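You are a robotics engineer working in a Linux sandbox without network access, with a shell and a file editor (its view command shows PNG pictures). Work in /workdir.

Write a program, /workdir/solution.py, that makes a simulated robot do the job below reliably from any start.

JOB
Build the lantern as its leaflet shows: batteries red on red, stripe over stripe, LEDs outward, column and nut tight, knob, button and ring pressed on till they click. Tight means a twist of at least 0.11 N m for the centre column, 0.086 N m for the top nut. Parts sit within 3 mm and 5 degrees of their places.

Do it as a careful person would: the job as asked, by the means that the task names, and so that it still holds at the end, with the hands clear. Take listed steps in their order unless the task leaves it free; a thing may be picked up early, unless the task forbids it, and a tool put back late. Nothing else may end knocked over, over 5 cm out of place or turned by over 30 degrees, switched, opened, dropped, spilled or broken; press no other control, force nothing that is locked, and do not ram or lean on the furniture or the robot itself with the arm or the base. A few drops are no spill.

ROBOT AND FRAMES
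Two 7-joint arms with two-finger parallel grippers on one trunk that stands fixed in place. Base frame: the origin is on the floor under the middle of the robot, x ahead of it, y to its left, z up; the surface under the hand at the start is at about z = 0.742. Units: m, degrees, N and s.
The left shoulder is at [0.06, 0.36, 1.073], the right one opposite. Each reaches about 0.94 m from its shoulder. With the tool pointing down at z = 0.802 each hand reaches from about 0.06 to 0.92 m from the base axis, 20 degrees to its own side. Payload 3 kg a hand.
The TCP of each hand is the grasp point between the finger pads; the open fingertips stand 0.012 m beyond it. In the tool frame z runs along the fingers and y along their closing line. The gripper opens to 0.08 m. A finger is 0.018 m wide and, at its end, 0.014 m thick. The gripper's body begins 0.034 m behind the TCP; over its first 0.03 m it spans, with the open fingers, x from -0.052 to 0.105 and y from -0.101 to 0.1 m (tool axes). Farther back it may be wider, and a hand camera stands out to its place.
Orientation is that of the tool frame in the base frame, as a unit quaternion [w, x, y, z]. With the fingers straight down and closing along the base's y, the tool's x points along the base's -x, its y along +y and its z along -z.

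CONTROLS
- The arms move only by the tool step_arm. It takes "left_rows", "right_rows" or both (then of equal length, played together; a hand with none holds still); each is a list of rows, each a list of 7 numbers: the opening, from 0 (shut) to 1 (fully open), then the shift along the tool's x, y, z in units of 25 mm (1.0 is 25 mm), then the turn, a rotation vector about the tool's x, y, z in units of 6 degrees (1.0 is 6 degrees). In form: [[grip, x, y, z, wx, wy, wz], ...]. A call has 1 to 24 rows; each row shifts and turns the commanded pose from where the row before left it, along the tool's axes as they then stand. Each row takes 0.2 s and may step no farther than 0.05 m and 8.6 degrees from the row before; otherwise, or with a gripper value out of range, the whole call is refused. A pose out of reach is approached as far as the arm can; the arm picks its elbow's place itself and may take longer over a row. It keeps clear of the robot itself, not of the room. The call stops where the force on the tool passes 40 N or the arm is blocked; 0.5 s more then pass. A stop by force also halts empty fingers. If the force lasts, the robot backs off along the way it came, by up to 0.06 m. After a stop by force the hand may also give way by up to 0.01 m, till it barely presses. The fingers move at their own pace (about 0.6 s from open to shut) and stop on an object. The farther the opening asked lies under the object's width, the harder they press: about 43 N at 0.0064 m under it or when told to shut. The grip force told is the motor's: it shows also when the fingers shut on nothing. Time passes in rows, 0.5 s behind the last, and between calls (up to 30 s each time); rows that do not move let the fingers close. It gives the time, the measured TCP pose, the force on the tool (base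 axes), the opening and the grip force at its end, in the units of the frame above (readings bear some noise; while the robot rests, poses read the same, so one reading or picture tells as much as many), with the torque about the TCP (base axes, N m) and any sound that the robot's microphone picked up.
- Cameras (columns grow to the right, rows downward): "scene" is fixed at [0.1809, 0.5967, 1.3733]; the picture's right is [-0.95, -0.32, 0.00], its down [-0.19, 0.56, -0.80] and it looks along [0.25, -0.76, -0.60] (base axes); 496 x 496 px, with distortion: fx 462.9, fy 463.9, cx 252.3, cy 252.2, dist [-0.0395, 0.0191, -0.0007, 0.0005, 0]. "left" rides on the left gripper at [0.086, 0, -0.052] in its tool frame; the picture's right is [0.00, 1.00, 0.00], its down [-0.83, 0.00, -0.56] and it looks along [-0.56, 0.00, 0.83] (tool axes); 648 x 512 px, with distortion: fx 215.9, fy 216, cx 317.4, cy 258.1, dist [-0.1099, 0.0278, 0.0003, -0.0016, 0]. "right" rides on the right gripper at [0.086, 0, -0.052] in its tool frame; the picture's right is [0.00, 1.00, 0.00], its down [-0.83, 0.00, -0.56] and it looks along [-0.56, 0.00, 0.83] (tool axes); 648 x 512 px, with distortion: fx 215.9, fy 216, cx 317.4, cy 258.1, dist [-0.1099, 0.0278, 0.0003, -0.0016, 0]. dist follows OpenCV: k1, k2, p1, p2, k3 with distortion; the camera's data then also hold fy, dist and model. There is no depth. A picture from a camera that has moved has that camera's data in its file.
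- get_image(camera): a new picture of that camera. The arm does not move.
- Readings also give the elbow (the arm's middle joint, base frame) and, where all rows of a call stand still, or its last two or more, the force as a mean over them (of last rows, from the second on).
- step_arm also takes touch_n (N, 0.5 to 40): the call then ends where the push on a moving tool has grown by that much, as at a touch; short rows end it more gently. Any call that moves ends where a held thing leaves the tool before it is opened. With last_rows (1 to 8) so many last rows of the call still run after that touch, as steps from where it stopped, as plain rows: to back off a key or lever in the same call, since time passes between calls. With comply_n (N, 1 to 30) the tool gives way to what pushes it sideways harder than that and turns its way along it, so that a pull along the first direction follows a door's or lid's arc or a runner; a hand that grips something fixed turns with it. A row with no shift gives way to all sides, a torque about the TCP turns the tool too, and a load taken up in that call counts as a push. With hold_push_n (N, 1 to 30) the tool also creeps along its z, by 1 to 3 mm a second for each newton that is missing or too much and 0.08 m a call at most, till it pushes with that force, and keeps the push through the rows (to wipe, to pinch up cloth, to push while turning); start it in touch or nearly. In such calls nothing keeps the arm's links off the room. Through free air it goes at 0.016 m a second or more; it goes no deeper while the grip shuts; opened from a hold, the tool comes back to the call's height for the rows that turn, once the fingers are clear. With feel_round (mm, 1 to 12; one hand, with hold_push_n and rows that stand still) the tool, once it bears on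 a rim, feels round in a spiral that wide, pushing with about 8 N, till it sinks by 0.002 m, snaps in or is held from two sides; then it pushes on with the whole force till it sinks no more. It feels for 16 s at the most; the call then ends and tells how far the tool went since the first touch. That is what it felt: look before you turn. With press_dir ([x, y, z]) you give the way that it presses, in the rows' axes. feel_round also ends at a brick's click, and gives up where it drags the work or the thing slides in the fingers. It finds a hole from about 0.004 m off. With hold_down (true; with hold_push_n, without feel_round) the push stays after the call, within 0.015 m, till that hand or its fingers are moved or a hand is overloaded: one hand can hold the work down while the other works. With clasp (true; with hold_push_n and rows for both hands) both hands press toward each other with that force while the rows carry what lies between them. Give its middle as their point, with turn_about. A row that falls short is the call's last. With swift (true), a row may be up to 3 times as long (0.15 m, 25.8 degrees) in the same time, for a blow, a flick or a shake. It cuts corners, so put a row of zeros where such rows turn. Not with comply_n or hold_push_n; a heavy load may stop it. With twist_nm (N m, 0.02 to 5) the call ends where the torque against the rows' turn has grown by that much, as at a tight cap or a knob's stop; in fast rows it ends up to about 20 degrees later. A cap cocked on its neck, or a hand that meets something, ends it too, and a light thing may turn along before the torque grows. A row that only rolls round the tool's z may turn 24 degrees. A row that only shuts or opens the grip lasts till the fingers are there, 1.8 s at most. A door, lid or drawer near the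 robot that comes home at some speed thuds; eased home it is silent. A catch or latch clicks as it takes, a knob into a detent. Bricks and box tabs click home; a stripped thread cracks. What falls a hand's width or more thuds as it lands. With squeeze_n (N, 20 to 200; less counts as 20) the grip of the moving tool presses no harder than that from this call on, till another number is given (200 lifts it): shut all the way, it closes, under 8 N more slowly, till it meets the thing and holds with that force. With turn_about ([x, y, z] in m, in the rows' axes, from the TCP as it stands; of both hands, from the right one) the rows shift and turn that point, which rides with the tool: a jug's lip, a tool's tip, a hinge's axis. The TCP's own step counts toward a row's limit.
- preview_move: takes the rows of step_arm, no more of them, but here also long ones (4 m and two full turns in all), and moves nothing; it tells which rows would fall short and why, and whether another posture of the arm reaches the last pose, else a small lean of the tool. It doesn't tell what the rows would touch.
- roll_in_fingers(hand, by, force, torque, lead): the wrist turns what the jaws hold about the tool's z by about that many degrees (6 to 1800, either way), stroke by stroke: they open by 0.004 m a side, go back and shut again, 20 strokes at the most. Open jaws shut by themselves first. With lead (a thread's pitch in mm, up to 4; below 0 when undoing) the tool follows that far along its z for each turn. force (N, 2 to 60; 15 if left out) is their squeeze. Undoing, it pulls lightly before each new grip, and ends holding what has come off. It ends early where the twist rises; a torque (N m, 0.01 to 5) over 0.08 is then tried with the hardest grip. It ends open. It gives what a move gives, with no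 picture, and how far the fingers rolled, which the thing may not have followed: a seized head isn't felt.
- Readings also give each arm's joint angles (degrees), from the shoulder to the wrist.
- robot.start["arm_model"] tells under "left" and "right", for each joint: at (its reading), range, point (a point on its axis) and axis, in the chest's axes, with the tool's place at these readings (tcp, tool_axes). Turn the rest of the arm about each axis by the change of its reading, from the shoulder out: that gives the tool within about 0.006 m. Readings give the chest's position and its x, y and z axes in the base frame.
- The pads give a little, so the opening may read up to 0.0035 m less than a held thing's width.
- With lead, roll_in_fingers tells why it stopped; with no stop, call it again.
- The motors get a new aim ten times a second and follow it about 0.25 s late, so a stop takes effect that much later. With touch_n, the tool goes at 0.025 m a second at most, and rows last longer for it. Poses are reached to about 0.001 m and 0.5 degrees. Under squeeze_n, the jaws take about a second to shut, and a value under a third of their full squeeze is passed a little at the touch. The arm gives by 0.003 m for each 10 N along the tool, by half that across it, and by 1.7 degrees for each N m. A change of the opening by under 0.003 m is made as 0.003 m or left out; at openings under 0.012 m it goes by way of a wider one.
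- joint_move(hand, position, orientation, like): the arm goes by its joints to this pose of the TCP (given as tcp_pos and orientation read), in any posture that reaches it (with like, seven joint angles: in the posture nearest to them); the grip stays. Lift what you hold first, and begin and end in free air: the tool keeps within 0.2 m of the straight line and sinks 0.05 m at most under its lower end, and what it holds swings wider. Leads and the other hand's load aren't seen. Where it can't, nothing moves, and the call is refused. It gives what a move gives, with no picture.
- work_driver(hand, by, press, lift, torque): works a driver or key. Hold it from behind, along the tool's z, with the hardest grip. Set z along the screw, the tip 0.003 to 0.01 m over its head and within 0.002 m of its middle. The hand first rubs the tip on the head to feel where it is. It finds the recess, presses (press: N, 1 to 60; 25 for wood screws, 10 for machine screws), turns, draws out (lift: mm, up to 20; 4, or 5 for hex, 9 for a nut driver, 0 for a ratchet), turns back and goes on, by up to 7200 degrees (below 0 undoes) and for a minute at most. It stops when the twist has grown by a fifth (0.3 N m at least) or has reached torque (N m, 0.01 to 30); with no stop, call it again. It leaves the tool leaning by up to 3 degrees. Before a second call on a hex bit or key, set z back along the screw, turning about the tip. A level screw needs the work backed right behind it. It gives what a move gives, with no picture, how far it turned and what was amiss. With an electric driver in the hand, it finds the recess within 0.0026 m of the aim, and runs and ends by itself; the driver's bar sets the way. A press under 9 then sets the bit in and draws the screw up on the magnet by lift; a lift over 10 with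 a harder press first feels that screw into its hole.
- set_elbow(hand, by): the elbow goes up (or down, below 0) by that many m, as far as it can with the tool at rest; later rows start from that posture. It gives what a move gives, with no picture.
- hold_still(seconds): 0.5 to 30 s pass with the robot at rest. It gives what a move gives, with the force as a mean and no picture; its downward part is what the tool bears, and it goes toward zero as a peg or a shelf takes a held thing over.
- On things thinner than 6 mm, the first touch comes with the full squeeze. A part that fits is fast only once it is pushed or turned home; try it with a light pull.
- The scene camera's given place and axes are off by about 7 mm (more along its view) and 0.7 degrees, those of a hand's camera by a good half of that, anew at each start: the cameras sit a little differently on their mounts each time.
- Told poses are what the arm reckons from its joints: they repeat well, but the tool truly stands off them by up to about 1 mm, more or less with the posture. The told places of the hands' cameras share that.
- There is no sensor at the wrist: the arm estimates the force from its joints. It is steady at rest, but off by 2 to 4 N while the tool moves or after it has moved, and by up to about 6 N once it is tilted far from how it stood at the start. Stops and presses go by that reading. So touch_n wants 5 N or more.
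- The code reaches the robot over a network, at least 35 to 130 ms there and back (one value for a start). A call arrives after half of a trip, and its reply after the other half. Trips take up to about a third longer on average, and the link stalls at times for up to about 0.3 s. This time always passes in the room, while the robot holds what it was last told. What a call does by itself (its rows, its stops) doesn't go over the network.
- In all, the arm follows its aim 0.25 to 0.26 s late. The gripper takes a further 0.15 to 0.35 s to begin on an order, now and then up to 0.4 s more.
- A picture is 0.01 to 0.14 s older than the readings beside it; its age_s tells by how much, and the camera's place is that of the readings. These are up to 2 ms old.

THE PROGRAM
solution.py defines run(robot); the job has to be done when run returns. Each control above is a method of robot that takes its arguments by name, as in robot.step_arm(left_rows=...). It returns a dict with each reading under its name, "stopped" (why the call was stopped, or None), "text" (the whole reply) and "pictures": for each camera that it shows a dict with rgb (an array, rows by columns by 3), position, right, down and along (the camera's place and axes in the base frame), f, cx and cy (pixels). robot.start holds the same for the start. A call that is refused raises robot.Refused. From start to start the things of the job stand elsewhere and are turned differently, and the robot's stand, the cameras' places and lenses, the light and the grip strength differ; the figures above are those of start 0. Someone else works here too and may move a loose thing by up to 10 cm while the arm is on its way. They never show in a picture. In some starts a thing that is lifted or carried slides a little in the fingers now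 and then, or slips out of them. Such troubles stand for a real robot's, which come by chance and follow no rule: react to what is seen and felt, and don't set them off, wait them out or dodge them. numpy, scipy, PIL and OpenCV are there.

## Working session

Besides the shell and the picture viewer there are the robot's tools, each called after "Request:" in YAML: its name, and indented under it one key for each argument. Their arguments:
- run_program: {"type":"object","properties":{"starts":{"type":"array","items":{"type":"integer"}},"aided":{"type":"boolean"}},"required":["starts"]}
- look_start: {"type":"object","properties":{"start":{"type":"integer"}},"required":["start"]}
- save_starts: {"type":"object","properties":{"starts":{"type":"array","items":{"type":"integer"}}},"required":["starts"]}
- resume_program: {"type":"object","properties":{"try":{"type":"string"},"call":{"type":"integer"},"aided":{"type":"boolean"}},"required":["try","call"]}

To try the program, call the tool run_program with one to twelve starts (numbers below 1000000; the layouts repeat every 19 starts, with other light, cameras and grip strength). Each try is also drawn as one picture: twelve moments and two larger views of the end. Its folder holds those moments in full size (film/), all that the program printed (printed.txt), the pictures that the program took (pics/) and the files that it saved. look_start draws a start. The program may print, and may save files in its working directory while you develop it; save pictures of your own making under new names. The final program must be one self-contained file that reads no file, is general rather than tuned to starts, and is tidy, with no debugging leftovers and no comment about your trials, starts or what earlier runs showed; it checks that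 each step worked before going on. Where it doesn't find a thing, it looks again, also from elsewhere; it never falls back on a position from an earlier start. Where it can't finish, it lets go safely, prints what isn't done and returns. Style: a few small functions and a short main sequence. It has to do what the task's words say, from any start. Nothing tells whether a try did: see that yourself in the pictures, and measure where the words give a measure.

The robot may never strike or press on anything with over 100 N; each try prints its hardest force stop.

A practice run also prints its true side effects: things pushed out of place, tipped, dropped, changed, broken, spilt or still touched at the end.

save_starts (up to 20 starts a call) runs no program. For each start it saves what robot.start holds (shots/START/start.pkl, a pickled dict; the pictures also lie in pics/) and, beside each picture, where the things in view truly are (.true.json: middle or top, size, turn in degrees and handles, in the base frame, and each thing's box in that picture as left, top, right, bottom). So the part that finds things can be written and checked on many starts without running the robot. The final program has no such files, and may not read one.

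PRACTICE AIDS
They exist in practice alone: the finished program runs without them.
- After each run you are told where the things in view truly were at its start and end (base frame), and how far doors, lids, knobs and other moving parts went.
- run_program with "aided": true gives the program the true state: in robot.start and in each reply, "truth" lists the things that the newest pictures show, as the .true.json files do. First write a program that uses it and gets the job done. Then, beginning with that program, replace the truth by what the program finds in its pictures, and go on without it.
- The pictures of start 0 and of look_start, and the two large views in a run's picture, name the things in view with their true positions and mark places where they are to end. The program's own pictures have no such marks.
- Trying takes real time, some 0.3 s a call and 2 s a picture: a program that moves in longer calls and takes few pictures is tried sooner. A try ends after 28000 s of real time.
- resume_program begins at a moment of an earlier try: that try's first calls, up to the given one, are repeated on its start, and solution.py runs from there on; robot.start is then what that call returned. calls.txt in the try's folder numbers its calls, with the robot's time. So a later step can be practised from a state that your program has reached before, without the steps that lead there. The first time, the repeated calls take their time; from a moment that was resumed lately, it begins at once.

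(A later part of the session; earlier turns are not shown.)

```bash
cd /workdir && cat src/c_parts.py src/d_arm.py
```

```text
# ---------------------------------------------------------------- the things (mm, from the middle of their foot)

@dataclass
class Kind:
    looks: list             # convex pieces, each with the colour step at its outline
    body: list              # blocks (sx, sy, z0, z1, corner, x, y) that it fills
    key: tuple = None       # a flat outline and its colour step, by which it is searched
    yaws: tuple = (0,)      # turns of the key that are tried
    faces: int = 1          # turns that the key cannot tell apart
    least: float = 0.45     # the score from which it counts as found
    marks: tuple = ()       # further pieces that tell how it lies after a fall
    rest: tuple = (0, 0, 0, 0, 0, 0)    # how it lies on the table: shift (mm), yaw, pitch and roll

    @property
    def round(self):
        return all(len(body) > 4 and body[0] == 2 * body[4] for body in self.body)

    @property
    def pieces(self):
        return self.looks + list(self.marks)

    @property
    def corners(self):
        return np.vstack([corners for corners, _ in self.pieces])

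    @property
    def middle(self):
        return (self.corners.min(0) + self.corners.max(0)) / 2


def round_body(diameter, z0, z1, x=0.0, y=0.0):
    return diameter, diameter, z0, z1, diameter / 2, x, y


SOCKETS = [(31, 31), (-31, 31), (-31, -31), (31, -31)]
RACKS = {"rod rack": {"rod 1": 105, "rod 2": 63, "rod 3": 21, "rod 4": -21, "column": -67},
         "board rack": {"board 1": 63, "board 2": 21, "board 3": -21, "board 4": -63}}
SHEET = frame(pitch=-60) @ frame((0.15, 0, 0))
EYE, FRONT, UNDER = frame((0, 0, 0.0285), roll=90), frame(pitch=-90), frame(roll=180)
TORUS = np.vstack([cylinder(15 + 3 * np.cos(a), 3 * np.sin(a)) for a in np.radians(np.arange(-90, 91, 30))])

KINDS = {
    "mat": Kind([(block(666, 830, 0), -WARM)],
                [(2000, 200, 0, 900, 0, 0, -650), (200, 2000, 0, 900, 0, 450), (700, 400, 0, 10, 0, 0, 650),
                 (140, 400, 0, 55, 0, -15, 673), (700, 400, 0, 120, 0, 0, 880)],
                (block(666, 830, 0), -WARM), least=0),
    "leaflet": Kind([(apply(SHEET, block(300, 420, 0)), LIGHT)], [(200, 420, 0, 10, 0, 100)],
                    (block(24, 420, 0, x=12), LIGHT), tuple(range(-24, 25, 2)), least=0),
    "rod rack": Kind([(block(52, 258, 0, 6), WARM)], [(52, 258, 0, 6), (24, 212, 0, 30, 0, 0, 19), round_body(7, 0, 20, 4, -111)],
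                     (block(52, 258, 6), WARM), (-6, -3, 0, 3, 6), least=0.3),
    "board rack": Kind([(block(52, 162, 0, 6), WARM)], [(52, 162, 0, 6), (18, 158, 0, 19)],
                       (block(52, 162, 6), WARM), (-6, -3, 0, 3, 6), least=0.3),
    "deck": Kind([(block(99.2, 99.2, 0, 35.3, corner=15.6), GREEN), (cylinder(25.7, 35.3, 49.4), LIGHT),
                  (cylinder(4.25, 49.4), DARK), (cylinder(2.65, 35.3, 43.8, y=40), RED)]
                 + [(block(14.9, 2.45, 49.4, y=y), DARK) for y in (15, -15)]
                 + [(block(2.45, 14.9, 49.4, x=x), DARK) for x in (15, -15)]
                 + [(cylinder(3.1, 50.7, x=x, y=y), DARK) for x, y in SOCKETS],
                 [(100, 100, 0, 37, 15), round_body(52, 0, 51), round_body(6, 0, 46, 0, 40), round_body(6, 0, 46, 0, -40)]
                 + [round_body(13, 0, 52, x, y) for x, y in SOCKETS],
                 (block(99, 99, 28, corner=15), GREEN), tuple(range(0, 90, 9)), 4, 0.3),
    "hood": Kind([(np.vstack([cylinder(54, 0, 7), cylinder(17.5, 26)]), GREEN), (cylinder(4.3, 26), DARK)],
                 [round_body(108, 0, 9), round_body(72, 0, 16), round_body(36, 0, 28)], (cylinder(54, 5), GREEN), least=0.3),
    "base": Kind([(np.vstack([block(99, 99, 0, 10.5, corner=15), block(92, 92, 19, corner=11)]), GREEN),
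                  (cylinder(6.9, 15), RED), (cylinder(4.5, 15), DARK),
                  (block(12, 18, 4, x=25, y=19.3), RED), (block(12, 18, 4, x=25, y=-19.3), RED)],
                 [(100, 100, 0, 20, 15)], (block(97, 97, 12, corner=14), GREEN), tuple(range(0, 90, 9)), 4, 0.3),
    "battery": Kind([(block(65, 22, 0, 35), -BLUE), (block(13, 22, 0, 35, x=26), RED)], [(65, 22, 0, 36)],
                    (cylinder(11, 26, x=26), RED), faces=24,
                    marks=[(block(7, 5, 35.2, x=26, y=y), -WARM) for y in (5, -5)]),
    "retainer": Kind([(cylinder(25, 0, 13), LIGHT), (cylinder(7.5, 13), DARK)], [round_body(50, 0, 14)],
                     (cylinder(25, 11), LIGHT), marks=[(apply(UNDER, cylinder(21, 0)), DARK), (apply(UNDER, cylinder(7.5, -10)), DARK)]),
    "ring": Kind([(apply(EYE, TORUS), YELLOW), (apply(EYE, cylinder(11.7, -0.1, 0.1)), -YELLOW), (cylinder(8, 0, 14.5), YELLOW)],
                 [round_body(16, 0, 15), (36, 6, 10.5, 46.5)], (cylinder(18, 5), YELLOW), faces=18,
                 rest=(0, 28.1, 10.2, 0, 0, 99.5)),
    "nut": Kind([(cylinder(14.8, 3.5, 11), GREY + DARK), (cylinder(3.6, 11), DARK)], [round_body(30, 0, 12)],
                (cylinder(14.7, 8), DARK), marks=[(apply(UNDER, cylinder(3.6, 0)), DARK)]),
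    "button": Kind([(cylinder(7, 0, 13), RED)], [round_body(14, 0, 14)], (cylinder(7.5, 8), RED),
                   marks=[(apply(UNDER, cylinder(3.2, 0)), -LIGHT)]),
    "knob": Kind([(cylinder(8.2, 0, 13), DARK)], [round_body(17, 0, 14)], (cylinder(9, 8), DARK),
                 marks=[(apply(UNDER, cylinder(3.2, 0)), DARK)]),
    "globe": Kind([(cylinder(29, 0, 91), LIGHT), (cylinder(29.2, 91), RIDGE), (cylinder(26.3, 91), -RIDGE)],
                  [round_body(58, 0, 92)], (cylinder(30.5, 91), RIDGE), least=0.2),
    "board": Kind([(block(1.6, 14, 0, 70), GREY)], [(4, 15, 0, 70)],
                  marks=[(apply(FRONT, block(5, 5, 1.4, x=z)), YELLOW) for z in range(18, 59, 10)]
                  + [(apply(FRONT, block(9, 4.5, 0.8, x=5, y=y)), YELLOW) for y in (3.3, -3.3)]),
    "rod": Kind([(cylinder(3, 0, 91), GREY)], [round_body(7, 0, 91)]),
    "column": Kind([(cylinder(3.5, 0, 53), GREY), (cylinder(8, 53, 119), GREY), (cylinder(6.5, 119, 137), GREY),
                    (cylinder(3.5, 137, 176), GREY)],
                   [round_body(8, 0, 176), round_body(18, 53, 137)]),
}
# ---------------------------------------------------------------- room to move

TABLE = 0.742


def lattice(x0, x1, y0, y1, z0, z1, step=5):
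    """Points on the faces of a box, but for its back, too close for a rod to pass between them; sizes in mm."""
    axes = [np.linspace(a, b, int(np.ceil(abs(b - a) / step)) + 1) for a, b in ((x0, x1), (y0, y1), (z0, z1))]
    points = np.stack(np.meshgrid(*axes), -1).reshape(-1, 3)
    return points[((points == [x0, y0, z1]) | (points == [x1, y1, z1])).any(1)] * MM


@functools.cache
def hand_points(opening):
    """Points on the hand's surface, in the tool's frame."""
    half = opening / 2 / MM
    finger = np.vstack([lattice(-9, 9, half, half + 14.2, -6, 12, 4), lattice(-10, 10, half, half + 21, -14, -6),
                        lattice(-11, 11, half, half + 27, -34, -14)])
    body = [lattice(-21, 21, -101, 101, -55, -34), lattice(-32, 32, -101, 101, -95, -60), lattice(-52, -25, -17, 17, -75, -41),
            lattice(70, 107, -23, 23, -85, -42), lattice(30, 70, -12, 12, -100, -70), lattice(-50, 50, -50, 50, -220, -100, 8)]
    return np.vstack([finger, finger * [1, -1, 1]] + body)


class Solid:
    """A block with rounded upright edges that a hand must keep off; sizes in mm."""

    def __init__(self, pose, sx, sy, z0, z1, corner=0.0, x=0.0, y=0.0):
        self.pose = pose @ frame(np.array([x, y, (z0 + z1) / 2]) * MM)
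        self.half, self.corner = np.array([sx, sy, z1 - z0]) / 2 * MM, corner * MM
        extent = np.abs(self.pose[:3, :3]) @ self.half
        self.low, self.high = self.pose[:3, 3] - extent, self.pose[:3, 3] + extent

    def distance(self, points):
        beyond = np.abs((points - self.pose[:3, 3]) @ self.pose[:3, :3]) - self.half
        flat = beyond[:, :2] + self.corner
        side = norm(np.maximum(flat, 0)) + np.minimum(flat.max(1), 0) - self.corner
        return np.hypot(np.maximum(side, 0), np.maximum(beyond[:, 2], 0)) + np.minimum(np.maximum(side, beyond[:, 2]), 0)


def clearance(tool, points, solids, enough=0.03):
    """How near the points, which ride with the tool, come to any of the solids."""
    points = apply(tool, points)
    low, high = points.min(0), points.max(0)
    least = enough
    for solid in solids:
        if (solid.low - least < high).all() and (solid.high + least > low).all():
            near = points[((points > solid.low - enough) & (points < solid.high + enough)).all(1)]
            least = min(least, solid.distance(near).min(initial=enough))
    return least


# ---------------------------------------------------------------- arms

SWING = 0.05        # how far an elbow may stand aside


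def pointing(pos, yaw=0.0, lean=0.0, sway=0.0):
    """Tool pose with the fingers down; a lean takes the wrist to the camera's side, a sway to a finger's side."""
    return frame(pos, yaw, 180 - lean, sway)


def backed(tool, distance):
    return tool @ frame((0, 0, -distance))


def heading(tool):
    return np.degrees(np.arctan2(-tool[0, 1], tool[1, 1]))


def between(a, b, step=0.04, turn=8.0, spin=0.0):
    """Poses on the straight way from a to b, without a; spin is the part of the turn that is about the vertical."""
    rotation = Rotation.from_matrix(a[:3, :3].T @ (frame(yaw=-spin) @ b)[:3, :3]).as_rotvec()
    shift = b[:3, 3] - a[:3, 3]
    count = max(1, int(np.ceil(max(norm(shift) / step, (np.degrees(norm(rotation)) + abs(spin)) / turn))))
    poses = []
    for t in np.arange(1, count + 1) / count:
        poses.append(frame(yaw=spin * t) @ a @ twist([0, 0, 0, *rotation * t]))
        poses[-1][:3, 3] = a[:3, 3] + shift * t
    return poses


class Chain:
    """An arm's joints, to tell what it reaches with ease."""

    def __init__(self, model, chest, side):
        self.rest, self.limits = np.array(model["at"]), np.array(model["range"])
        self.points, self.axes = np.array(model["point"]) + chest, np.array(model["axis"])
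        self.tool = frame(np.array(model["tcp"]) + chest)
        self.tool[:3, :3] = Rotation.from_matrix(np.array(model["tool_axes"]).T).as_matrix()
        self.sign = 1 if side == "right" else -1

    def bearing(self, tool):
        offset = tool[:3, 3] - self.points[0]
        return np.degrees(np.arctan2(offset[1], offset[0]))

    def wound(self, tool):
        """The tool's heading, counted the way round that the wrist can turn."""
        middle = self.bearing(tool) + 45 * self.sign
        return middle + wrap(heading(tool) - middle)

    def forward(self, joints):
        T, points, axes = np.eye(4), [], []
        for point, axis, angle in zip(self.points, self.axes, np.radians(joints - self.rest)):
            points.append(apply(T, point))
            axes.append(T[:3, :3] @ axis)
            turn = twist([0, 0, 0, *axis * angle])
            turn[:3, 3] = point - turn[:3, :3] @ point
            T = T @ turn
        return T @ self.tool, np.array(points), np.array(axes)

    def solve(self, tool, joints=None):
        """Joint angles for a tool pose, or None: the nearest to the given ones, or else those with the elbow up."""
        bearing, free = self.bearing(tool), [1, 1, joints is not None, 1, 1, 1, 1]
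        if joints is None:
            joints = np.array([self.sign * bearing, 25, 0, 105, 0, 50, self.sign * (bearing - self.wound(tool))])
        for _ in range(25):
            now, points, axes = self.forward(joints)
            error = np.r_[tool[:3, 3] - now[:3, 3], 0.3 * cv2.Rodrigues(tool[:3, :3] @ now[:3, :3].T)[0].ravel()]
            if norm(error) < 0.001:
                return joints
            J = np.vstack([np.cross(axes, now[:3, 3] - points).T, 0.3 * axes.T]) * free
            step = np.degrees(J.T @ np.linalg.solve(J @ J.T + 1e-4 * np.eye(6), error))
            joints = joints + step / max(1, np.abs(step).max() / 25)
        return None

    def swing(self, joints):
        """How far the elbow stands aside from the upright plane through shoulder and wrist."""
        points = self.forward(joints)[1]
        across = np.cross((0, 0, 1), points[5] - points[1])
        return abs((points[3] - points[1]) @ across) / norm(across)

    def ease(self, joints):
        """Degrees left to the nearest joint limit, stretched elbow or straight wrist; below 0 if out of reach."""
        if joints is None:
            return -90.0
        return min((joints - self.limits[:, 0]).min(), (self.limits[:, 1] - joints).min(), joints[3] - 30, joints[5] + 5)

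    def balls(self, joints):
        """Centres and radii of balls that wrap the elbow, the forearm and the wrist."""
        tool, points, axes = self.forward(joints)
        back, inward, wrist = -self.sign * axes[4], self.sign * axes[5], points[5]
        centres = [points[3] + 0.06 * axes[3], points[3] - 0.06 * axes[3], wrist + 0.29 * back, wrist + 0.22 * back,
                   wrist + 0.16 * back + 0.05 * inward, wrist + 0.08 * back + 0.07 * inward, wrist + 0.075 * inward, wrist,
                   points[6] - 0.08 * tool[:3, 2], points[6] - 0.125 * tool[:3, 2]]
        return np.array(centres), np.array([65, 65, 65, 62, 55, 50, 60, 60, 55, 55]) * MM

    def clearance(self, joints, solids):
        centres, radii = self.balls(joints)
        lowest = (centres[:, 2] - radii).min()
        return min([0.1] + [(solid.distance(centres) - radii).min() for solid in solids if solid.high[2] > lowest - 0.06])


class Arm:
    def __init__(self, robot, side):
        self.robot, self.side = robot, side
        self.chain = Chain(robot.start["arm_model"][side], np.array(robot.start["chest position"]), side)
        self.home = pointing((0.48, -0.36 * self.chain.sign, 1.38))
        self.mount, self.opening, self.heard, self.dropped = CAMERA, 0.08, "", False
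        self.read(robot.start)

    def read(self, reply):
        self.reply = reply
        w, x, y, z = reply[self.side + "_orientation"]
        self.pose = frame(reply[self.side + "_tcp_pos"])
        self.pose[:3, :3] = Rotation.from_quat([x, y, z, w]).as_matrix()
        self.force = np.array(reply[self.side + "_force"], float)
        self.width = reply[self.side + "_gripper_width"]
        self.joints = np.array(reply[self.side + "_joint angles"], float)
        self.heard += str(reply.get("heard", ""))
        self.dropped |= f"({self.side} hand): the held thing left" in (reply.get("stopped") or "")
        return reply

    def row(self, a, b):
        d = inv(a) @ b
        turn = Rotation.from_matrix(d[:3, :3]).as_rotvec(degrees=True)
        return [float(v) for v in (self.opening / 0.08, *d[:3, 3] / 0.025, *turn / 6)]

    def follow(self, poses, **options):
        """Leads the tool through the poses; False if it was stopped on the way."""
        rows = [self.row(a, b) for a, b in zip([self.pose] + poses, poses)]
        for i in range(0, len(rows), 24):
            if self.read(self.robot.step_arm(**{self.side + "_rows": rows[i:i + 24]}, **options))["stopped"]:
                return False
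        return True

    def leg(self, a, b, **pace):
        return between(a, b, spin=self.chain.wound(b) - self.chain.wound(a), **pace)

    def way(self, targets, **pace):
        return [pose for a, b in zip([self.pose, *targets], targets) for pose in self.leg(a, b, **pace)]

    def move(self, *targets, step=0.04, turn=8.0, **options):
        return self.follow(self.way(targets, step=step, turn=turn) + [targets[-1]] * 2, **options)

    def settle(self, goal, within=0.0003):
        """Goes to the goal and takes out what the joints fall short by."""
        for _ in range(4):
            self.move(goal, step=0.01)
            if norm((goal - self.pose)[:3, 3] * [1, 1, 0.4]) < within:
                break

    def probe(self, goal, force=6.0, step=0.002):
        """Goes slowly to the goal, unless the tool is pushed back by the force; tells if it was."""
        return not self.follow(between(self.pose, goal, step), touch_n=force)

    def raise_elbow(self):
        """Takes out the sideways swing that the elbow gathers on long ways."""
        if self.chain.swing(self.joints) > SWING:
            log("swing", round(self.chain.swing(self.joints), 3), self.joints, vec(self.pose))
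            self.read(self.robot.set_elbow(hand=self.side, by=0.2))
            log("  now", round(self.chain.swing(self.joints), 3), self.joints, vec(self.pose), self.reply["stopped"])

    def go_home(self):
        """Goes home by the joints, which brings them into their plain posture."""
        x, y, z, w = Rotation.from_matrix(self.home[:3, :3]).as_quat().tolist()
        try:
            self.read(self.robot.joint_move(hand=self.side, position=self.home[:3, 3].tolist(), orientation=[w, x, y, z],
                                            like=self.chain.solve(self.home).tolist()))
        except self.robot.Refused as refusal:
            log("REFUSED", refusal)
            self.move(self.home)
        log("  now home", vec(self.pose), self.joints, self.reply["stopped"], self.reply["t"])

    def grip(self, opening, **options):
        self.opening = opening
        return self.follow([self.pose], **options)

    def look(self):
        picture = self.robot.get_image(camera=self.side)["pictures"][self.side]
        return View(picture, self.pose, self.width, self.mount)
```

```bash
cd /workdir && cat src/e_find.py src/e_gfall.py
```

```text
# ---------------------------------------------------------------- finding things

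LOOSE = ("deck", "hood", "base", "battery 1", "battery 2", "retainer", "ring", "nut", "button", "knob", "globe")
CELL = 0.002
GRID = np.stack(np.meshgrid(np.arange(0.16, 1.14, CELL), np.arange(-0.70, 0.56, CELL), [TABLE], indexing="ij"), -1)[:, :, 0]


def sharpness(view, points):
    """How well a view shows the points: best from near and from straight above."""
    offset = view.camera[:3, 3] - points
    return (offset[..., 2] / norm(offset)) ** 3 / norm(offset) ** 2


def edge_field(views, colour, height, covers):
    """The direction of the colour's rise all over the table at a height, as the views agree on it."""
    points = GRID + [0, 0, height]
    total, weights = 0, 1e-3
    for view in views:
        seen = apply(inv(view.camera), points)
        uv = view.pixels(seen)
        weight = cv2.erode(sample(view.open_pixels(covers), uv), np.ones((5, 5))) * (seen[..., 2] > 0.02)
        weight = weight * sharpness(view, points)
        rise = np.stack(np.gradient(cv2.GaussianBlur(sample(view.layer(colour), uv), (0, 0), 0.9)), -1)
        total = total + rise * (weight / np.sqrt((rise ** 2).sum(-1) + 3.0 ** 2))[..., None]
        weights = weights + weight
    return (total / weights[..., None]).astype(np.float32)


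def outline_match(field, corners):
    """For each cell, how much of a flat outline around it lies on edges that rise inward."""
    a, b = corners[:, :2] / CELL, np.roll(corners[:, :2], -1, 0) / CELL
    half = int(np.abs(a).max()) + 2
    kernel = np.zeros((2 * half + 1, 2 * half + 1, 2), np.float32)
    for p, q in zip(a, b):
        count = int(norm(q - p) * 2) + 1
        cells = np.round(np.linspace(p, q, count + 1)[:-1]).astype(int) + half
        np.add.at(kernel, (cells[:, 0], cells[:, 1]), np.array([p[1] - q[1], q[0] - p[0]]) / count)
    return sum(cv2.filter2D(field[..., k], -1, kernel[..., k], borderType=cv2.BORDER_CONSTANT) for k in (0, 1)) / norm(b - a).sum()


def edge_support(views, masks, pieces, pose, reach):
    """The mean strength of the edges along the pieces' outlines, each piece counting alike."""
    steps = [find_edges(view, [piece], inv(view.camera) @ pose, reach, mask)[3]
             for view, mask in zip(views, masks) for piece in pieces]
    return np.mean([np.clip(s, 0, 15).sum() / max(len(s), 1) for s in steps])


def best_views(views, pose, covers, count=2):
    def worth(view):
        shown = sample(view.open_pixels(covers), view.project(apply(pose, cylinder(25, 10)))[None]).mean()
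        return shown * sharpness(view, pose[:3, 3])
    return sorted(views, key=worth)[-count:]


def search(kind, views, allowed, covers, height=0.0, tries=3):
    """The likeliest pose of a thing of this kind at a height over the allowed cells, and how well it matches there."""
    corners, colour = kind.key
    middle = frame((*corners[:, :2].mean(0), 0))
    pivot = inv(frame(np.array(kind.rest[:3]) * MM, *kind.rest[3:])) @ middle
    field = edge_field(views, colour, corners[0, 2] + height, covers)
    matches = np.array([outline_match(field, apply(frame(yaw=yaw) @ inv(middle), corners)) for yaw in kind.yaws])
    match, results = matches.max(0) * allowed, []
    for _ in range(tries):
        cell = np.unravel_index(np.argmax(match), match.shape)
        pose = frame(GRID[cell] + (0, 0, height), kind.yaws[np.argmax(matches[:, cell[0], cell[1]])]) @ inv(pivot)
        near = best_views(views, pose, covers)
        masks = [view.open_pixels(covers) for view in near]
        for reach in (4, 1.5):
            pose = max((pose @ pivot @ frame(yaw=360 * k / kind.faces) @ inv(pivot) for k in range(kind.faces)),
                       key=lambda p: edge_support(near, masks, kind.looks, p, reach))
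            pose, share = fit_standing(near, kind.looks, pose, covers, reaches=(reach + 2, 3, 2))
        results.append((np.sqrt(max(match[cell], 0)) * share, pose))
        match[norm(GRID - GRID[cell]) < 0.015] = 0
    score, pose = max(results, key=lambda result: result[0])
    return pose, score


def family(name):
    return name.rstrip(" 1234")


def kind_of(name):
    return KINDS[family(name)]


def bodies_of(name):
    return [(*body, 0, 0, 0)[:7] for body in kind_of(name).body]


def solids_of(name, pose):
    """The room that a thing takes, with what lies under it."""
    under = max(0, pose[2, 3] - TABLE) / MM * (tilt_of(pose) < 10)
    solids = [Solid(pose, sx, sy, z0 - under, *rest) for sx, sy, z0, *rest in bodies_of(name)]
    return solids + [Solid(pose @ SHEET, 304, 424, -150, 3)] * (name == "leaflet")


def covers_of(name, pose):
    if name in ("mat", "globe"):
        return []
    covers = [block(sx, sy, z0, z1, x, y, corner) for sx, sy, z0, z1, corner, x, y in bodies_of(name)]
    if name == "leaflet":
        covers = [np.vstack(covers + [kind_of(name).looks[0][0]])]
    return [apply(pose, corners) for corners in covers]


class Scene(dict):
    """The poses of the things, by name."""

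    def solids(self, *without):
        return [solid for name, pose in self.items() if name not in without for solid in solids_of(name, pose)]

    def covers(self, *without):
        return [cover for name, pose in self.items() if name not in without for cover in covers_of(name, pose)]

    def free_cells(self, *without, gap=0.004):
        """Cells of the table that the known things leave free."""
        points = GRID.reshape(-1, 3) + [0, 0, 0.003]
        free = Solid(self["mat"], 746, 970, -10, 10, y=-30).distance(points) < 0
        for solid in self.solids(*without):
            near = free & (norm(points - solid.pose[:3, 3]) < norm(solid.half) + gap)
            free[near] = solid.distance(points[near]) > gap
        return free.reshape(GRID.shape[:2])

    def find(self, name, views, allowed=None):
        """Looks for a thing all over the table and notes its pose; False if it does not show."""
        allowed = self.free_cells(name) if allowed is None else allowed
        pose, score = search(kind_of(name), views, allowed, self.covers(name))
        log("find", name, round(score, 2), vec(pose)[[0, 1, 5]])
        if score > kind_of(name).least:
            self[name] = pose
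            self.update({part: pose @ frame((0, y * MM, 0.006)) for part, y in RACKS.get(name, {}).items()})
        return score > kind_of(name).least

    def map_table(self, views_by_hand):
        """Finds everything in the hands' first pictures, and with them how each camera sits."""
        views = sum(views_by_hand, [])
        self.find("mat", views, True)
        self.find("leaflet", views, norm(GRID - self["mat"][:3, 3] - (0.13, 0, 0)) < 0.15)
        large = [name for name in LOOSE[:3] if self.find(name, views)]
        for own in views_by_hand:
            mount = calibrate(own, [(KINDS[name].looks, self[name]) for name in large])
            for view in own:
                view.mount = mount
        for name in ("leaflet", *large):
            self[name] = fit_standing(best_views(views, self[name], []), KINDS[name].looks, self[name])[0]
        for name in (*RACKS, *LOOSE[3:]):
            self.find(name, views)
# ---------------------------------------------------------------- finding things that have fallen

# A fallen thing lies on one of its sides or leans, and may be turned end for end.
FALLS = [frame(yaw=yaw, pitch=pitch, roll=roll) @ side for side in (np.eye(4), frame(pitch=90), frame(roll=90))
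         for yaw in np.arange(0, 360, 7.5) for pitch, roll in ((0, 0), (11, 0), (22, 0), (36, 0), (0, 11), (0, 22), (0, 36))]
FLIPS = [np.eye(4), frame(yaw=180), frame(pitch=180), frame(roll=180)]


def footing(solids, x, y, half=0.1):
    """Points round a spot on which a thing could rest: on the table, and on top of the solids."""
    steps = np.arange(-half, half + MM, 0.004)
    flat = np.stack(np.meshgrid(x + steps, y + steps, [0]), -1).reshape(-1, 3)
    tops = [flat[solid.distance(flat + (0, 0, solid.pose[2, 3])) < 0] + (0, 0, solid.high[2] - MM)
            for solid in solids if solid.high[2] < TABLE + 0.165]
    return np.vstack([flat + (0, 0, TABLE)] + tops)


def edge_maps(view, colour, mask):
    """For each of 16 outward directions, how well each pixel would do as a point of an outline."""
    down, right = np.gradient(cv2.GaussianBlur(view.layer(colour), (0, 0), 1.0))
    size = np.sqrt(down ** 2 + right ** 2 + 2.5 ** 2)
    maps = [np.clip(-(right * np.cos(a) + down * np.sin(a)) / size, 0, 1) ** 3 for a in np.arange(16) * np.pi / 8]
    maps = [cv2.GaussianBlur(cv2.dilate(m.astype(np.float32), np.ones((5, 5))), (0, 0), 1.0) for m in maps]
    return np.where(mask > 0, maps, np.float32(0.25))


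def rough_poses(kind, views, masks, feet):
    """Poses, best first, in which the outlines roughly lie on edges while the thing rests on one of the feet."""
    pieces = [piece for piece in kind.looks if np.ptp(piece[0], axis=0).min() > MM][:4]
    maps = [[edge_maps(view, colour, mask) for _, colour in pieces] for view, mask in zip(views, masks)]
    found = []
    for fall in FALLS:
        turned = apply(fall, kind.corners)
        pose, score = moved(fall, -turned[turned[:, 2] < turned[:, 2].min() + MM].mean(0)), 0
        for view, mask, own in zip(views, masks, maps):
            to_camera = inv(view.camera)
            centres = (view.K @ apply(to_camera, feet).T).astype(np.float32)
            for (corners, _), edges in zip(pieces, own):
                points, _, normals = outline(view, corners, to_camera @ moved(pose, feet.mean(0)), 6.0)
                way = np.round(np.arctan2(normals[:, 1:], normals[:, :1]) * 8 / np.pi).astype(int) % 16
                u, v, w = centres[:, None] + (view.K @ to_camera[:3, :3] @ apply(pose, points).T).astype(np.float32)[..., None]
                v, u = (np.clip(a / np.maximum(w, 0.01) + 0.5, 0, size - 1).astype(int) for a, size in zip((v, u), mask.shape))
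                score = score + (edges[way, v, u] - 0.4).sum(0)
        found += [(score[k], moved(pose, feet[k])) for k in np.argsort(score)[-2:]]
    return [pose for _, pose in sorted(found, key=lambda entry: -entry[0])], pieces


def distinct(kind, poses, solids, count):
    """The first poses that lie neither inside a solid nor in nearly the same room as an earlier one."""
    kept, size, middle = [], np.ptp(kind.corners, axis=0), kind.middle
    for pose in poses:
        room = np.r_[apply(pose, middle), ((pose[:3, :3] * size) @ pose[:3, :3].T).ravel() / 3]
        if len(kept) < count and all(norm(room - other) > 0.007 for other, _ in kept) and clearance(pose, middle[None], solids) > 0:
            kept.append((room, pose))
    return [pose for _, pose in kept]


def evidence(views, masks, pieces, pose):
    """By how many more of the outlines' points lie on an edge than do not, and how many there are."""
    steps = np.concatenate([find_edges(view, pieces, inv(view.camera) @ pose, 1.5, mask)[3] for view, mask in zip(views, masks)])
    return np.sum(np.clip(steps / 5, 0, 1) - 0.45), len(steps)


def fit_fallen(views, masks, pieces, middle, poses, reaches):
    """The poses near the given ones in which the outlines lie on edges, best first."""
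    fitted = []
    for pose in poses:
        x, _ = fit([(view, mask, pieces, lambda x, c=inv(view.camera): c @ nudged(pose, x, middle))
                    for view, mask in zip(views, masks)], [0.005] * 3 + [0.2] * 3, reaches)
        fitted.append(nudged(pose, x, middle))
    return sorted(fitted, key=lambda pose: -evidence(views, masks, pieces, pose)[0])


def laid_flat(kind, pose):
    """The pose in which a thing would rest on the table, on the side that is lowest."""
    down = pose[:3, np.argmax(np.abs(pose[2, :3]))]
    turn = np.cross(down * np.sign(down[2]), (0, 0, 1))
    pose = nudged(pose, [0, 0, 0, *turn / np.sinc(np.arcsin(norm(turn)) / np.pi)], kind.middle)
    return raised(pose, TABLE - apply(pose, kind.corners)[:, 2].min())


def search_fallen(kind, views, covers, solids, spot, likely):
    """The pose of a thing that lies anyhow near a spot, or near one of the likely poses, and how well it matches there."""
    masks, middle = [view.open_pixels(covers) for view in views], kind.middle

    def worth(pose):
        """A long thing does not stand on its head, and its foot stays near where it came down."""
        unlikely = 100 * (middle[2] > 0.03 and tilt_of(pose) > 125) + 100 * norm((pose - likely[0])[:2, 3])
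        return evidence(views, masks, kind.pieces, pose)[0] - unlikely * (middle[2] > 0.03)

    poses, pieces = rough_poses(kind, views, masks, footing(solids, *spot))
    poses = fit_fallen(views, masks, pieces, middle, distinct(kind, poses, solids, 25), (7, 4, 2.5))
    flips = FLIPS + [frame(yaw=90), frame(yaw=-90)] * (kind.faces == 4)
    poses = [pose @ frame(middle) @ flip @ frame((0, 0, slide) - middle) for pose in distinct(kind, poses, solids, 5)
             for flip in flips for slide in ((-0.018, -0.009, 0, 0.009, 0.018) if middle[2] > 0.06 else (0,))]
    poses = fit_fallen(views, masks, kind.pieces, middle, poses, (4, 2.5, 2))
    pose = max(poses + fit_fallen(views, masks, kind.pieces, middle, likely, (8, 5, 3, 2)), key=worth)
    if kind.round:
        pose = pose @ frame(yaw=np.degrees(np.arctan2(pose[2, 1], pose[2, 0])))
    flat = fit_standing(views, kind.pieces, laid_flat(kind, pose), covers, reaches=(3, 2, 2))[0]
    (lying, _), (leaning, count) = evidence(views, masks, kind.pieces, flat), evidence(views, masks, kind.pieces, pose)
    log("flat?", round(lying), round(leaning), count)
    return flat if lying > 0.9 * leaning else pose, leaning / max(count, 50)
```

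```bash
cd /workdir && cat src/f_bench.py src/g_grips.py
```

```text
# ---------------------------------------------------------------- the two arms at the table

class Trouble(Exception):
    """A step did not work."""


class Lost(Trouble):
    """A thing is not where it should be: on its spot, or in the fingers."""

    def __init__(self, name, how, *likely):
        super().__init__(f"the {name} {how}")
        self.name, self.likely = name, likely


# Places (x, y, heading) from which the hands look at the table: first always, then only for what is missed.
SURVEY = {"left": [(0.72, 0.16, -20), (0.52, -0.05, -80), (0.50, 0.22, 0)],
          "right": [(0.50, -0.37, 0), (0.72, -0.37, 20), (0.55, -0.10, 80)]}
MORE_VIEWS = [(0.72, -0.27, 110), (0.70, 0.10, -120), (0.70, -0.42, 70), (0.68, -0.08, 100), (0.40, -0.42, 0),
              (0.40, -0.15, 0), (0.40, 0.15, 0), (0.58, 0.28, -60), (0.56, -0.44, 60)]
LOOKOUT = 1.045


@functools.cache
def body_points(name):
    return np.vstack([block(sx, sy, z, None, x, y, corner) for sx, sy, z0, z1, corner, x, y in bodies_of(name)
                      for z in np.linspace(z0, z1, int((z1 - z0) / 12) + 2)])


@dataclass
class Load:
    """The thing in a hand."""
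    name: str
    pose: np.ndarray        # in the tool's frame
    width: float


class Bench:
    """The two arms, and what is known of the table and of the lantern so far."""

    def __init__(self, robot):
        self.robot = robot
        self.arms = [Arm(robot, "left"), Arm(robot, "right")]
        self.arm, self.load = self.arms[0], None
        self.scene, self.built, self.fallen = Scene(), {"base": np.eye(4)}, set()
        self.failed = []        # tool poses that did not do what they should

    def survey(self):
        """Finds all things, and how the cameras sit."""
        views = []
        for arm in self.arms[::-1]:
            arm.move(raised(arm.pose, max(0, 1.05 - arm.pose[2, 3])))
            arm.go_home()
        for arm in self.arms:
            views.append([])
            for x, y, yaw in SURVEY[arm.side]:
                arm.move(pointing((x, y, LOOKOUT), yaw, -15))
                views[-1].append(arm.look())
            arm.go_home()
            mount = mount_by_fingers(views[-1][0])
            for view in views[-1]:
                view.mount = mount
        self.scene.map_table(views)
        for arm, own in zip(self.arms, views):
            arm.mount = own[0].mount
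        self.look_again([name for name in (*RACKS, *LOOSE) if name not in self.scene])

    def look_again(self, missing):
        """Looks at the table from ever more sides for things that have not shown yet."""
        views = []
        for x, y, yaw in MORE_VIEWS:
            if missing:
                self.use(self.arms[int(y < 0)])
                self.travel(pointing((x, y, LOOKOUT), yaw, -15))
                views.append(self.arm.look())
                missing = [name for name in missing if not self.scene.find(name, views)]
        if missing:
            raise Trouble(f"the {missing[0]} is nowhere to be seen")

    def look_round(self, x, y, solids):
        """Pictures of a spot from three sides, each from as near as the hand can get."""
        self.use(self.arms[int(y < 0)])
        arm, views = self.arm, []
        solids, bearing = self.obstacles(arm) + solids, arm.chain.bearing(frame((x, y, 0)))
        middle = bearing + 45 * arm.chain.sign
        for yaw in middle + np.array([-115, 0, 115]) * np.sign(middle - arm.chain.wound(arm.pose) + 0.01):
            for height, back in itertools.product((0.13, 0.17, 0.21, 0.25, 0.29), (0, 0.05, -0.05, 0.1)):
                tool = pointing(apply(frame((x, y, TABLE + height), bearing), (-back, 0, 0)), yaw)
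                if self.comfort(arm, tool, arm.opening, solids) > 0.6:
                    self.travel(tool, solids)
                    views.append(arm.look())
                    break
        return views

    def look_for(self, name, *likely):
        """Finds a thing that has fallen or was moved, first round the likely poses, then ever farther from the first."""
        spots = [apply(self.scene["mat"], (x, y, 0))[:2] for x in (-0.24, -0.08, 0.08) for y in np.arange(-0.4, 0.41, 0.16)]
        likely = [*likely, self.scene.pop(name)]
        twins = self.scene.covers(*[other for other in self.scene if family(other) != family(name)])
        for spot in [likely[0][:2, 3]] + sorted(spots, key=lambda spot: norm(spot - likely[0][:2, 3])):
            views = self.look_round(*spot, [solid for pose in likely for solid in solids_of(name, pose)])
            pose, score = search_fallen(kind_of(name), views, twins, self.scene.solids(), spot, likely) if views[1:] else (None, 0)
            log("look for", name, spot, len(views), round(score, 2), views[1:] and (vec(pose), apply(pose, kind_of(name).middle) * 1000, round(tilt_of(pose))))
            if score > 0.2:
                self.scene[name] = pose
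                self.fallen.add(name)
                return
        raise Trouble(f"the {name} is nowhere to be seen")

    def set_lantern(self, pose):
        for name, place in self.built.items():
            self.scene[name] = pose @ place

    def use(self, arm):
        """Makes an arm the working one, with the other out of its way and its own shoulder not twisted round."""
        if arm is not self.arm or abs(arm.joints[2]) > 35:
            self.park()
        self.arm = arm

    def park(self):
        """Takes the working hand up into the open, and from there home."""
        arm = self.arm
        if norm(arm.pose[:3, 3] - arm.home[:3, 3]) > 0.01:
            middle, spread = np.array([0.55, -0.1 * arm.chain.sign, 1.1]), (0.07, 0.18, 0)
            self.travel(pointing(np.clip(arm.pose[:3, 3], middle - spread, middle + spread), heading(arm.pose)), patient=False)
            arm.go_home()
            self.check_load()

    def other(self, arm):
        return self.arms[arm is self.arms[0]]

    def obstacles(self, arm, *without):
        return [Solid(self.other(arm).home, 230, 230, -450, 20, 100)] + self.scene.solids(*without)

    def check_load(self):
        arm, load = self.arm, self.load
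        if load and (arm.dropped or arm.width < max(load.width - 0.004, 0.00035)):
            self.load, last = None, arm.pose @ load.pose
            log("LOST", load.name, vec(arm.pose), arm.width, arm.reply["t"])
            arm.opening = min(load.width + 0.004, 0.08)
            arm.move(backed(arm.pose, 0.03), step=0.01)
            raise Lost(load.name, "slipped out of the fingers", frame((*last[:2, 3], TABLE + 0.006), yaw_of(last)))

    def move(self, *targets, **pace):
        arrived = self.arm.move(*targets, **pace)
        if np.abs((self.arm.pose - targets[-1]) * (1, 1, 1, 10)).max() > 0.04: log("SHORT", vec(inv(targets[-1]) @ self.arm.pose), self.arm.joints, self.arm.reply["stopped"])
        self.check_load()
        if not arrived:
            raise Trouble("the arm was stopped on its way")

    def ways(self, goal):
        """Ways to the goal, lowest first: up, across and down, also with a swerve away from the side wall."""
        start = self.arm.pose
        lowest = min(max(start[2, 3], goal[2, 3]), min(start[2, 3], goal[2, 3]) + 0.1)
        for height in lowest + np.r_[0:0.3:0.02, -0.02:-0.11:-0.02]:
            ends = [raised(end, max(0, height - end[2, 3])) for end in (start, goal)]
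            yield ends
            if min(start[1, 3], goal[1, 3]) < -0.38:
                yield [ends[0]] + [moved(end, (0, max(0, -0.38 - end[1, 3]), 0)) for end in ends] + [ends[1]]

    def arm_follows(self, stops, solids, room):
        """Whether the joints can lead the tool through the stops, with the arm clear of everything as its elbow swings."""
        chain, joints, way = self.arm.chain, self.arm.joints, self.arm.way(stops)
        ease, room = min(chain.ease(joints) - 3, -15), min(chain.clearance(joints, solids) - 0.003, room)
        descent = len(self.arm.way(stops[:-1]))
        for k, pose in enumerate(way):
            plain = chain.solve(pose)
            joints = plain if k == descent and chain.swing(joints) > SWING else chain.solve(pose, joints)
            if chain.ease(plain) < ease or joints is None or chain.clearance(joints, solids) < room:
                log("arm cannot follow", vec(pose), plain, joints)
                return False
        return True

    def travel(self, goal, solids=None, gap=0.015, patient=True):
        """Takes the working hand to the goal over the lowest clear way, or if there is none, by way of its home."""
        arm, carried = self.arm, [self.load] * bool(self.load)
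        points = np.vstack([hand_points(round(max(arm.opening, arm.width), 3))]
                           + [apply(load.pose, body_points(load.name)) for load in carried])
        solids = solids or self.obstacles(arm, *[load.name for load in carried])
        gap = min([gap] + [clearance(raised(end, 0.3), points, solids[1:]) - 0.002 for end in (arm.pose, goal)])
        for stops in self.ways(goal):
            across = [stops[0]] + [pose for a, b in zip(stops, stops[1:]) for pose in arm.leg(a, b, step=0.015, turn=6)]
            clear = all(clearance(pose, points, solids[1:], gap + MM) >= gap for pose in across)
            if clear and self.arm_follows(stops + [goal], solids, 0.003 if patient else -0.005):
                self.move(*stops, step=0.025 if carried else 0.04)
                arm.raise_elbow()
                return self.move(goal, step=0.015)
        if not patient:
            raise Trouble("there is no clear way for the arm")
        log("NO WAY", vec(arm.pose), arm.joints, vec(goal))
        self.park()
        self.travel(goal, solids, patient=False)

    def comfort(self, arm, tool, opening, solids):
        """1 or more where the hand has room and the arm is at ease, below 0 where it cannot go."""
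        points = hand_points(round(opening, 3))
        if norm(tool[:3, 3] - arm.chain.points[0]) > 0.95 or tool[2, 2] > -0.45 or apply(tool, points)[:, 2].min() < TABLE - MM:
            return -9.0
        room = min(clearance(pose, points, solids) for pose in (tool, backed(tool, 0.03)))
        if room < 0:
            return -1 + room
        postures = [arm.chain.solve(raised(tool, up)) for up in (0, 0.08)]
        ease = min(map(arm.chain.ease, postures))
        if ease > 0:
            room = min(room, arm.chain.clearance(postures[0], solids) / 2)
        natural = 1 - abs(arm.chain.wound(tool) - arm.chain.bearing(tool)) / 180 - 30 * max(0, arm.chain.sign * tool[1, 3] - 0.17)
        doubt = 0.2 ** sum(np.abs((tool - pose) * (1, 1, 1, 50)).max() < 0.2 for pose in self.failed)
        return doubt * (min(room / 0.008, ease / 20, 1) + 0.1 * (min(room / 0.03, 1) + min(ease / 45, 1) + natural))
# ---------------------------------------------------------------- grips, and plans for them

ROUND = tuple(range(0, 360, 15))
LEANS = [side + lean for side in ROUND[::6] for lean in (0, 15, 25, 45, 65, 75)]
FINGERTIPS, PALM = 0.0123, -0.0347      # along the tool's z


@dataclass
class Grip:
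    pose: np.ndarray        # of the tool, in the part's frame
    width: float            # between the pads
    opening: float          # on the way to it


def grips(width, wider, heights, headings=(0,), lean=0):
    """Grips across a part's axis; sizes in mm."""
    return [Grip(pointing((0, 0, height * MM), yaw, lean), width * MM, min(width + wider, 80) * MM)
            for height in heights for yaw in headings]


@dataclass
class Part:
    """How a kind of part is handled; sizes in mm."""
    placing: list           # grips with which it is put in
    pinches: list           # grips that, at any lean, serve to move it over the table
    rim: float              # how far over its seat it stops if it misses
    over: float             # how far over its seat it is lined up
    spins: tuple = tuple(frame(yaw=yaw) for yaw in ROUND)    # turns that leave it the same
    passing: tuple = ()     # grips with which it is picked up lying and passed to the other hand
    free: float = 12        # how much wider the fingers are opened to let it go
    stop: float = 0         # how far over its seat the hand's way ends
    squeeze: float = 200


ALONG, ACROSS, FIXED = (90, -90), (0, 180), (np.eye(4),)
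RIMS = [Grip(frame(yaw=yaw) @ pointing((0.0447, 0, 0.0255), turn), 0.002, 0.018) for yaw in ROUND[::6] for turn in ALONG]
ENDS = [Grip(frame((0, 0, 0.035), roll=roll), 0.0695, 0.08) for roll in ALONG]
PARTS = {
    "base": Part([], RIMS, 0, 30, FIXED),
    "battery": Part(grips(64.8, 15, [30], ALONG), grips(64.8, 15, [17.5, 30], ALONG) + grips(21.5, 14, [17.5, 30], ACROSS),
                    11, 50, FIXED, free=15),
    "deck": Part(grips(50.7, 20, [50], ALONG), grips(50.7, 20, [50], ALONG + ACROSS), 25, 60, FIXED, free=16),
    "button": Part(grips(12.9, 16, [17]), grips(12.9, 12, [7, 17], ROUND), 10, 45, free=6, stop=1.2),
    "knob": Part(grips(15.8, 16, [17]), grips(15.8, 12, [7, 17], ROUND), 10, 45, free=5, stop=1.2),
    "board": Part(grips(1.2, 19, [64], ALONG), grips(13.5, 10, [9, 25, 45, 61], ACROSS) + grips(1.2, 12, [9, 35, 62], ALONG) + ENDS,
                  10.5, 40, FIXED, grips(13.5, 10, [30, 20], ACROSS, 90)),
    "column": Part(grips(7.6, 16, [160]), grips(7, 12, [15, 40, 160], ROUND) + grips(15.6, 10, [65, 85, 105], ROUND),
                   54, 125, passing=grips(15.6, 10, [90, 105, 70], ROUND, 90), stop=5),
    "retainer": Part(grips(48.6, 21, [19]), grips(48.6, 16, [6.5, 19], ROUND), 70, 90, stop=15.3),
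    "globe": Part(grips(57.6, 22, [91]), grips(57.6, 20, [45, 70, 91], ROUND), 138, 158, free=16, stop=11.3, squeeze=20),
    "rod": Part(grips(5.6, 16, [85]), grips(5.6, 10, [9, 27, 45, 64, 82], ROUND), 16, 50,
                Part.spins + tuple(frame((0, 0, 0.091), yaw, 180) for yaw in ROUND), grips(5.6, 10, [45, 33], ROUND, 90), free=10),
    "hood": Part(grips(34.4, 21, [30]), grips(34.4, 21, [30], ROUND), 53, 70, free=15),
    "nut": Part(grips(29, 16, [16]), grips(29, 14, [7, 16], ROUND), 24, 50, stop=7),
    "ring": Part(grips(5.6, 18, [40], ACROSS), grips(15.6, 10, [2], ALONG) + grips(35, 12, [28.5], ALONG) + grips(5.6, 12, [43], ACROSS),
                 9, 40, FIXED, grips(15.6, 10, [2], ALONG, 90), stop=1.5),
}


def part_of(name):
    return PARTS[family(name)]


def lowest(pose, points):
    return apply(pose, points)[:, 2].min()


def above_table(pose, candidates):
    """Those grips on a thing that come from above, raised till the fingertips clear the table."""
    for grip in candidates:
        tool, points = pose @ grip.pose, hand_points(round(grip.opening, 3))
        if tool[2, 2] < -0.69 and abs(tool[2, 1]) < 0.35:
            lift = max(0, TABLE - lowest(tool, points[points[:, 2] > 0]))
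            on_pad = -lift * tool[2, :3]
            if abs(on_pad[0]) < 0.0075 and on_pad[2] < 0.012 and lowest(raised(tool, lift), points[points[:, 2] < -0.03]) > TABLE + 0.003:
                yield Grip(inv(pose) @ raised(tool, lift), grip.width, grip.opening)


def leaning_grips(name, pose):
    """All grips that serve to move a thing, however it lies."""
    own = solids_of(name, np.eye(4))
    for lean in LEANS[:1 if name == "base" else None]:
        for grip in above_table(pose, [Grip(g.pose @ frame(pitch=-lean), g.width, g.opening) for g in part_of(name).pinches]):
            points = hand_points(round(grip.opening, 3))
            if clearance(grip.pose, points if lean else points[points[:, 2] < -0.03], own) > 0.002:
                yield grip


@dataclass
class Plan:
    worth: float = -1.0     # about 1 if it is easy, below 0 if it cannot be done
    name: str = None
    arm: Arm = None
    grip: Grip = None
    spin: np.ndarray = None     # the turn that the thing is taken to have
    target: int = 0
    second: Grip = None     # the other hand's grip, if it is passed on


def best(plans):
    return max(plans, key=lambda plan: plan.worth, default=Plan())


def placings(bench, arm, name, targets, snug):
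    """How easy it is to hold a thing at the easiest of the targets, with each grip; snug are the things that it fits into."""
    part, solids = part_of(name), bench.obstacles(arm, name, *snug)
    return [(*max((bench.comfort(arm, target @ grip.pose, grip.width + part.free * MM, solids), k) for k, target in enumerate(targets)), grip)
            for grip in part.placing]


def plan_direct(bench, name, targets, snug, without=()):
    """The best way for one hand to bring a thing to one of the targets."""
    plans, pose = [], bench.scene[name]
    for arm in bench.arms:
        solids = bench.obstacles(arm, name, *without, *snug[:99 * (norm((pose - targets[0])[:3, 3]) < 0.015)])
        for put, k, grip in placings(bench, arm, name, targets, snug):
            for spin in part_of(name).spins:
                pick = bench.comfort(arm, pose @ spin @ grip.pose, grip.opening, solids) if put > 0 and tilt_of(pose @ spin) < 30 else -1
                plans.append(Plan(min(pick, put) + 0.1 * max(pick, put) + 0.03 * (arm is bench.arm), name, arm, grip, spin, k))
    return best(plans)


def plan_passing(bench, name, targets, snug):
    """The best way for one hand to pick up a lying thing and for the other to bring it to one of the targets."""
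    plans, part = [], part_of(name)
    for arm in bench.arms:
        put, k, second = max(placings(bench, bench.other(arm), name, targets, snug), key=lambda option: option[0])
        solids = bench.obstacles(arm, name)
        for spin in part.spins[::len(ROUND)]:
            pose = bench.scene[name] @ spin
            for grip in above_table(pose, part.passing):
                pick = bench.comfort(arm, pose @ grip.pose, grip.opening, solids) - 3 * abs((pose @ grip.pose)[2, 1])
                plans.append(Plan(min(pick, put) - 10 * abs((grip.pose - part.passing[0].pose)[2, 3]), name, arm, grip, spin, k, second))
    return best(plans)


def setting_down(name, hold):
    """What is missing at best if a held thing is to come down as it should lie, and the tool's pose for that, over the origin."""
    kind, points, options = kind_of(name), hand_points(0.04), []
    for lean in range(-60, 61, 5):
        tool = pointing((0, 0, 0), 0, lean)
        thing = lowest(tool @ hold, kind.corners)
        floor = min(thing, lowest(tool, points[points[:, 2] > 0]))
        if lowest(tool, points[points[:, 2] < -0.03]) > floor + 0.004:
            miss = abs(tilt_of(tool @ hold) - 90 * bool(part_of(name).passing)) + 2 * (thing - floor) / MM
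            options.append((miss + abs(lean) / 10, moved(tool, (*-apply(tool @ hold, kind.middle)[:2], TABLE - floor))))
    return min(options, key=lambda option: option[0])


def plan_shift(bench, name, without=()):
    """The best way to pick a thing up so as to set it down elsewhere, turned toward the way it should lie."""
    plans, pose, kind = [], bench.scene[name], kind_of(name)
    solids = [bench.obstacles(arm, name, *without) for arm in bench.arms]
    for grip in leaning_grips(name, pose):
        tool = pose @ grip.pose
        for arm, near in zip(bench.arms, solids):
            pick = bench.comfort(arm, tool, grip.opening, near)
            if pick > 0.1:
                aside = norm(grip.pose[:3, 3] - kind.middle) / np.ptp(kind.corners, axis=0).max()
                cost = setting_down(name, inv(grip.pose))[0] / 70 + 2 * abs(tool[2, 1]) + aside / 2
                plans.append(Plan(4 + min(pick, 0.6) + 0.1 * pick - cost + tool[2, 2] ** 2 / 5, name, arm, grip, np.eye(4)))
    return best(plans)


def push_ways(bench, name):
    """Shifts along which a thing slides freely to where it has more room, best first."""
    pose, kind, others, ways = bench.scene[name], kind_of(name), bench.scene.solids(name), []
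    body, along = apply(pose, body_points(name)), pose[:3, np.argmax(np.ptp(kind.corners, axis=0))]
    for angle, length in itertools.product(ROUND[::6 if np.ptp(kind.corners) > 0.06 else 2], (0.03, 0.06, 0.09, 0.12)):
        shift = frame(yaw=angle + np.degrees(np.arctan2(along[1], along[0])))[:3, 0] * length
        rooms = [clearance(frame(part * shift), body, others, 0.03) for part in np.linspace(0, 1, 9)]
        if min(rooms) > min(rooms[0], 0.002) - 0.003 and Solid(bench.scene["mat"], 640, 800, -10, 300).distance(body + shift).max() < 0:
            around = clearance(frame(shift + (0, 0, 0.04)), apply(pose, [kind.middle]), others, 0.11)
            ways.append((rooms[-1] + around - length / 10, shift))
    return [shift for _, shift in sorted(ways, key=lambda way: -way[0])]


def pushers(name, pose, way):
    """Tool poses with the shut fingertips just behind a thing that is to be pushed along a way, and how good each is."""
    points, own, body = hand_points(0.0), solids_of(name, pose), apply(pose, kind_of(name).corners)
    across, floor = np.cross(way, (0, 0, 1)), max(TABLE, body[:, 2].min())
    for turn, lean, sway in itertools.product(ROUND[::2], (0, 15, -15, 30, -30, 45, -45), (0, 18, -18)):
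        tool = pointing((0, 0, 0), turn + np.degrees(np.arctan2(way[1], way[0])), lean, sway)
        tips = apply(tool, points[points[:, 2] > 0])
        low = tips[tips[:, 2] < tips[:, 2].min() + max(MM, (body[:, 2].max() - floor) / 2)]
        spare, reach = np.ptp(low @ across) / 2, (np.ptp(body @ way) + np.ptp(low @ way)) / 2
        for aside in (0, spare, -spare):
            spot = apply(pose, kind_of(name).middle) - low.mean(0) - reach * way + aside * across
            start = moved(tool, (*spot[:2], floor - tips[:, 2].min()))
            while clearance(start, points, own) < 0.003:
                start = moved(start, -0.003 * way)
            yield start, 60 * min(spare - abs(aside), 0.007) - abs(lean) / 200 - abs(np.sin(np.radians(2 * turn))) / 4


def plan_push(bench, name):
    """The best way to push a thing into the open: the arm, the tool's first pose and its shift."""
    others, points = bench.scene.solids(name), hand_points(0.0)

    @functools.cache
    def starts(*way):
        return [(tool, good) for tool, good in pushers(name, bench.scene[name], np.array(way)) if clearance(tool, points, others, 0.003) > MM]

    for shift in push_ways(bench, name):
        stages = np.linspace(0, 1, 5)[:, None] * shift
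        options = [(good + 100 * room, tool) for tool, good in starts(*(shift / norm(shift)).round(6))
                   if (room := min(clearance(moved(tool, stage), points, others, 0.005) for stage in stages)) > MM]
        for (_, tool), arm in itertools.product(sorted(options, key=lambda option: -option[0])[:60], bench.arms):
            if all(bench.comfort(arm, moved(tool, stage), 0, bench.obstacles(arm, name)) > 0.15 for stage in stages[::2]):
                return arm, tool, shift
    return None, None, None


def gaps(solids, spots):
    return np.min([solid.distance(spots + (0, 0, height)) - height / 3 for solid in solids for height in (0, 0.1)], axis=0)


def free_spot(bench, name, arm):
    """The freest spot on the table: for the base between the arms and well off the racks, for a part in easy reach of the arm."""
    scene = bench.scene
    spots = np.vstack([GRID[::10, ::10].reshape(-1, 3), scene[name][:3, 3]])
    spots = spots[Solid(scene["mat"], 540, 680, -10, 10).distance(spots) < 0]
    worth = np.minimum(gaps(scene.solids(name), spots), 0.11) - 0.01 * norm(spots - scene[name][:3, 3])
    reach, other = (norm((spots - hand.chain.points[0])[:, :2]) for hand in (arm, bench.other(arm)))
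    if name == "base":
        worth = np.minimum(worth, 0.085) + np.minimum(gaps(scene.solids(*LOOSE), spots), 0.15) / 4 - 0.05 * np.abs(spots[:, 1])
        easy = (np.maximum(reach, other) < 0.72) & (np.abs(spots[:, 1]) < 0.15) & (spots[:, 0] > max(0.37, scene["mat"][0, 3] - 0.22))
    else:
        easy = (reach > 0.48) & (reach < 0.68) & (np.abs(spots[:, 1] - arm.home[1, 3] / 2) < 0.2)
    return spots[np.argmax(worth - ~easy)]
```

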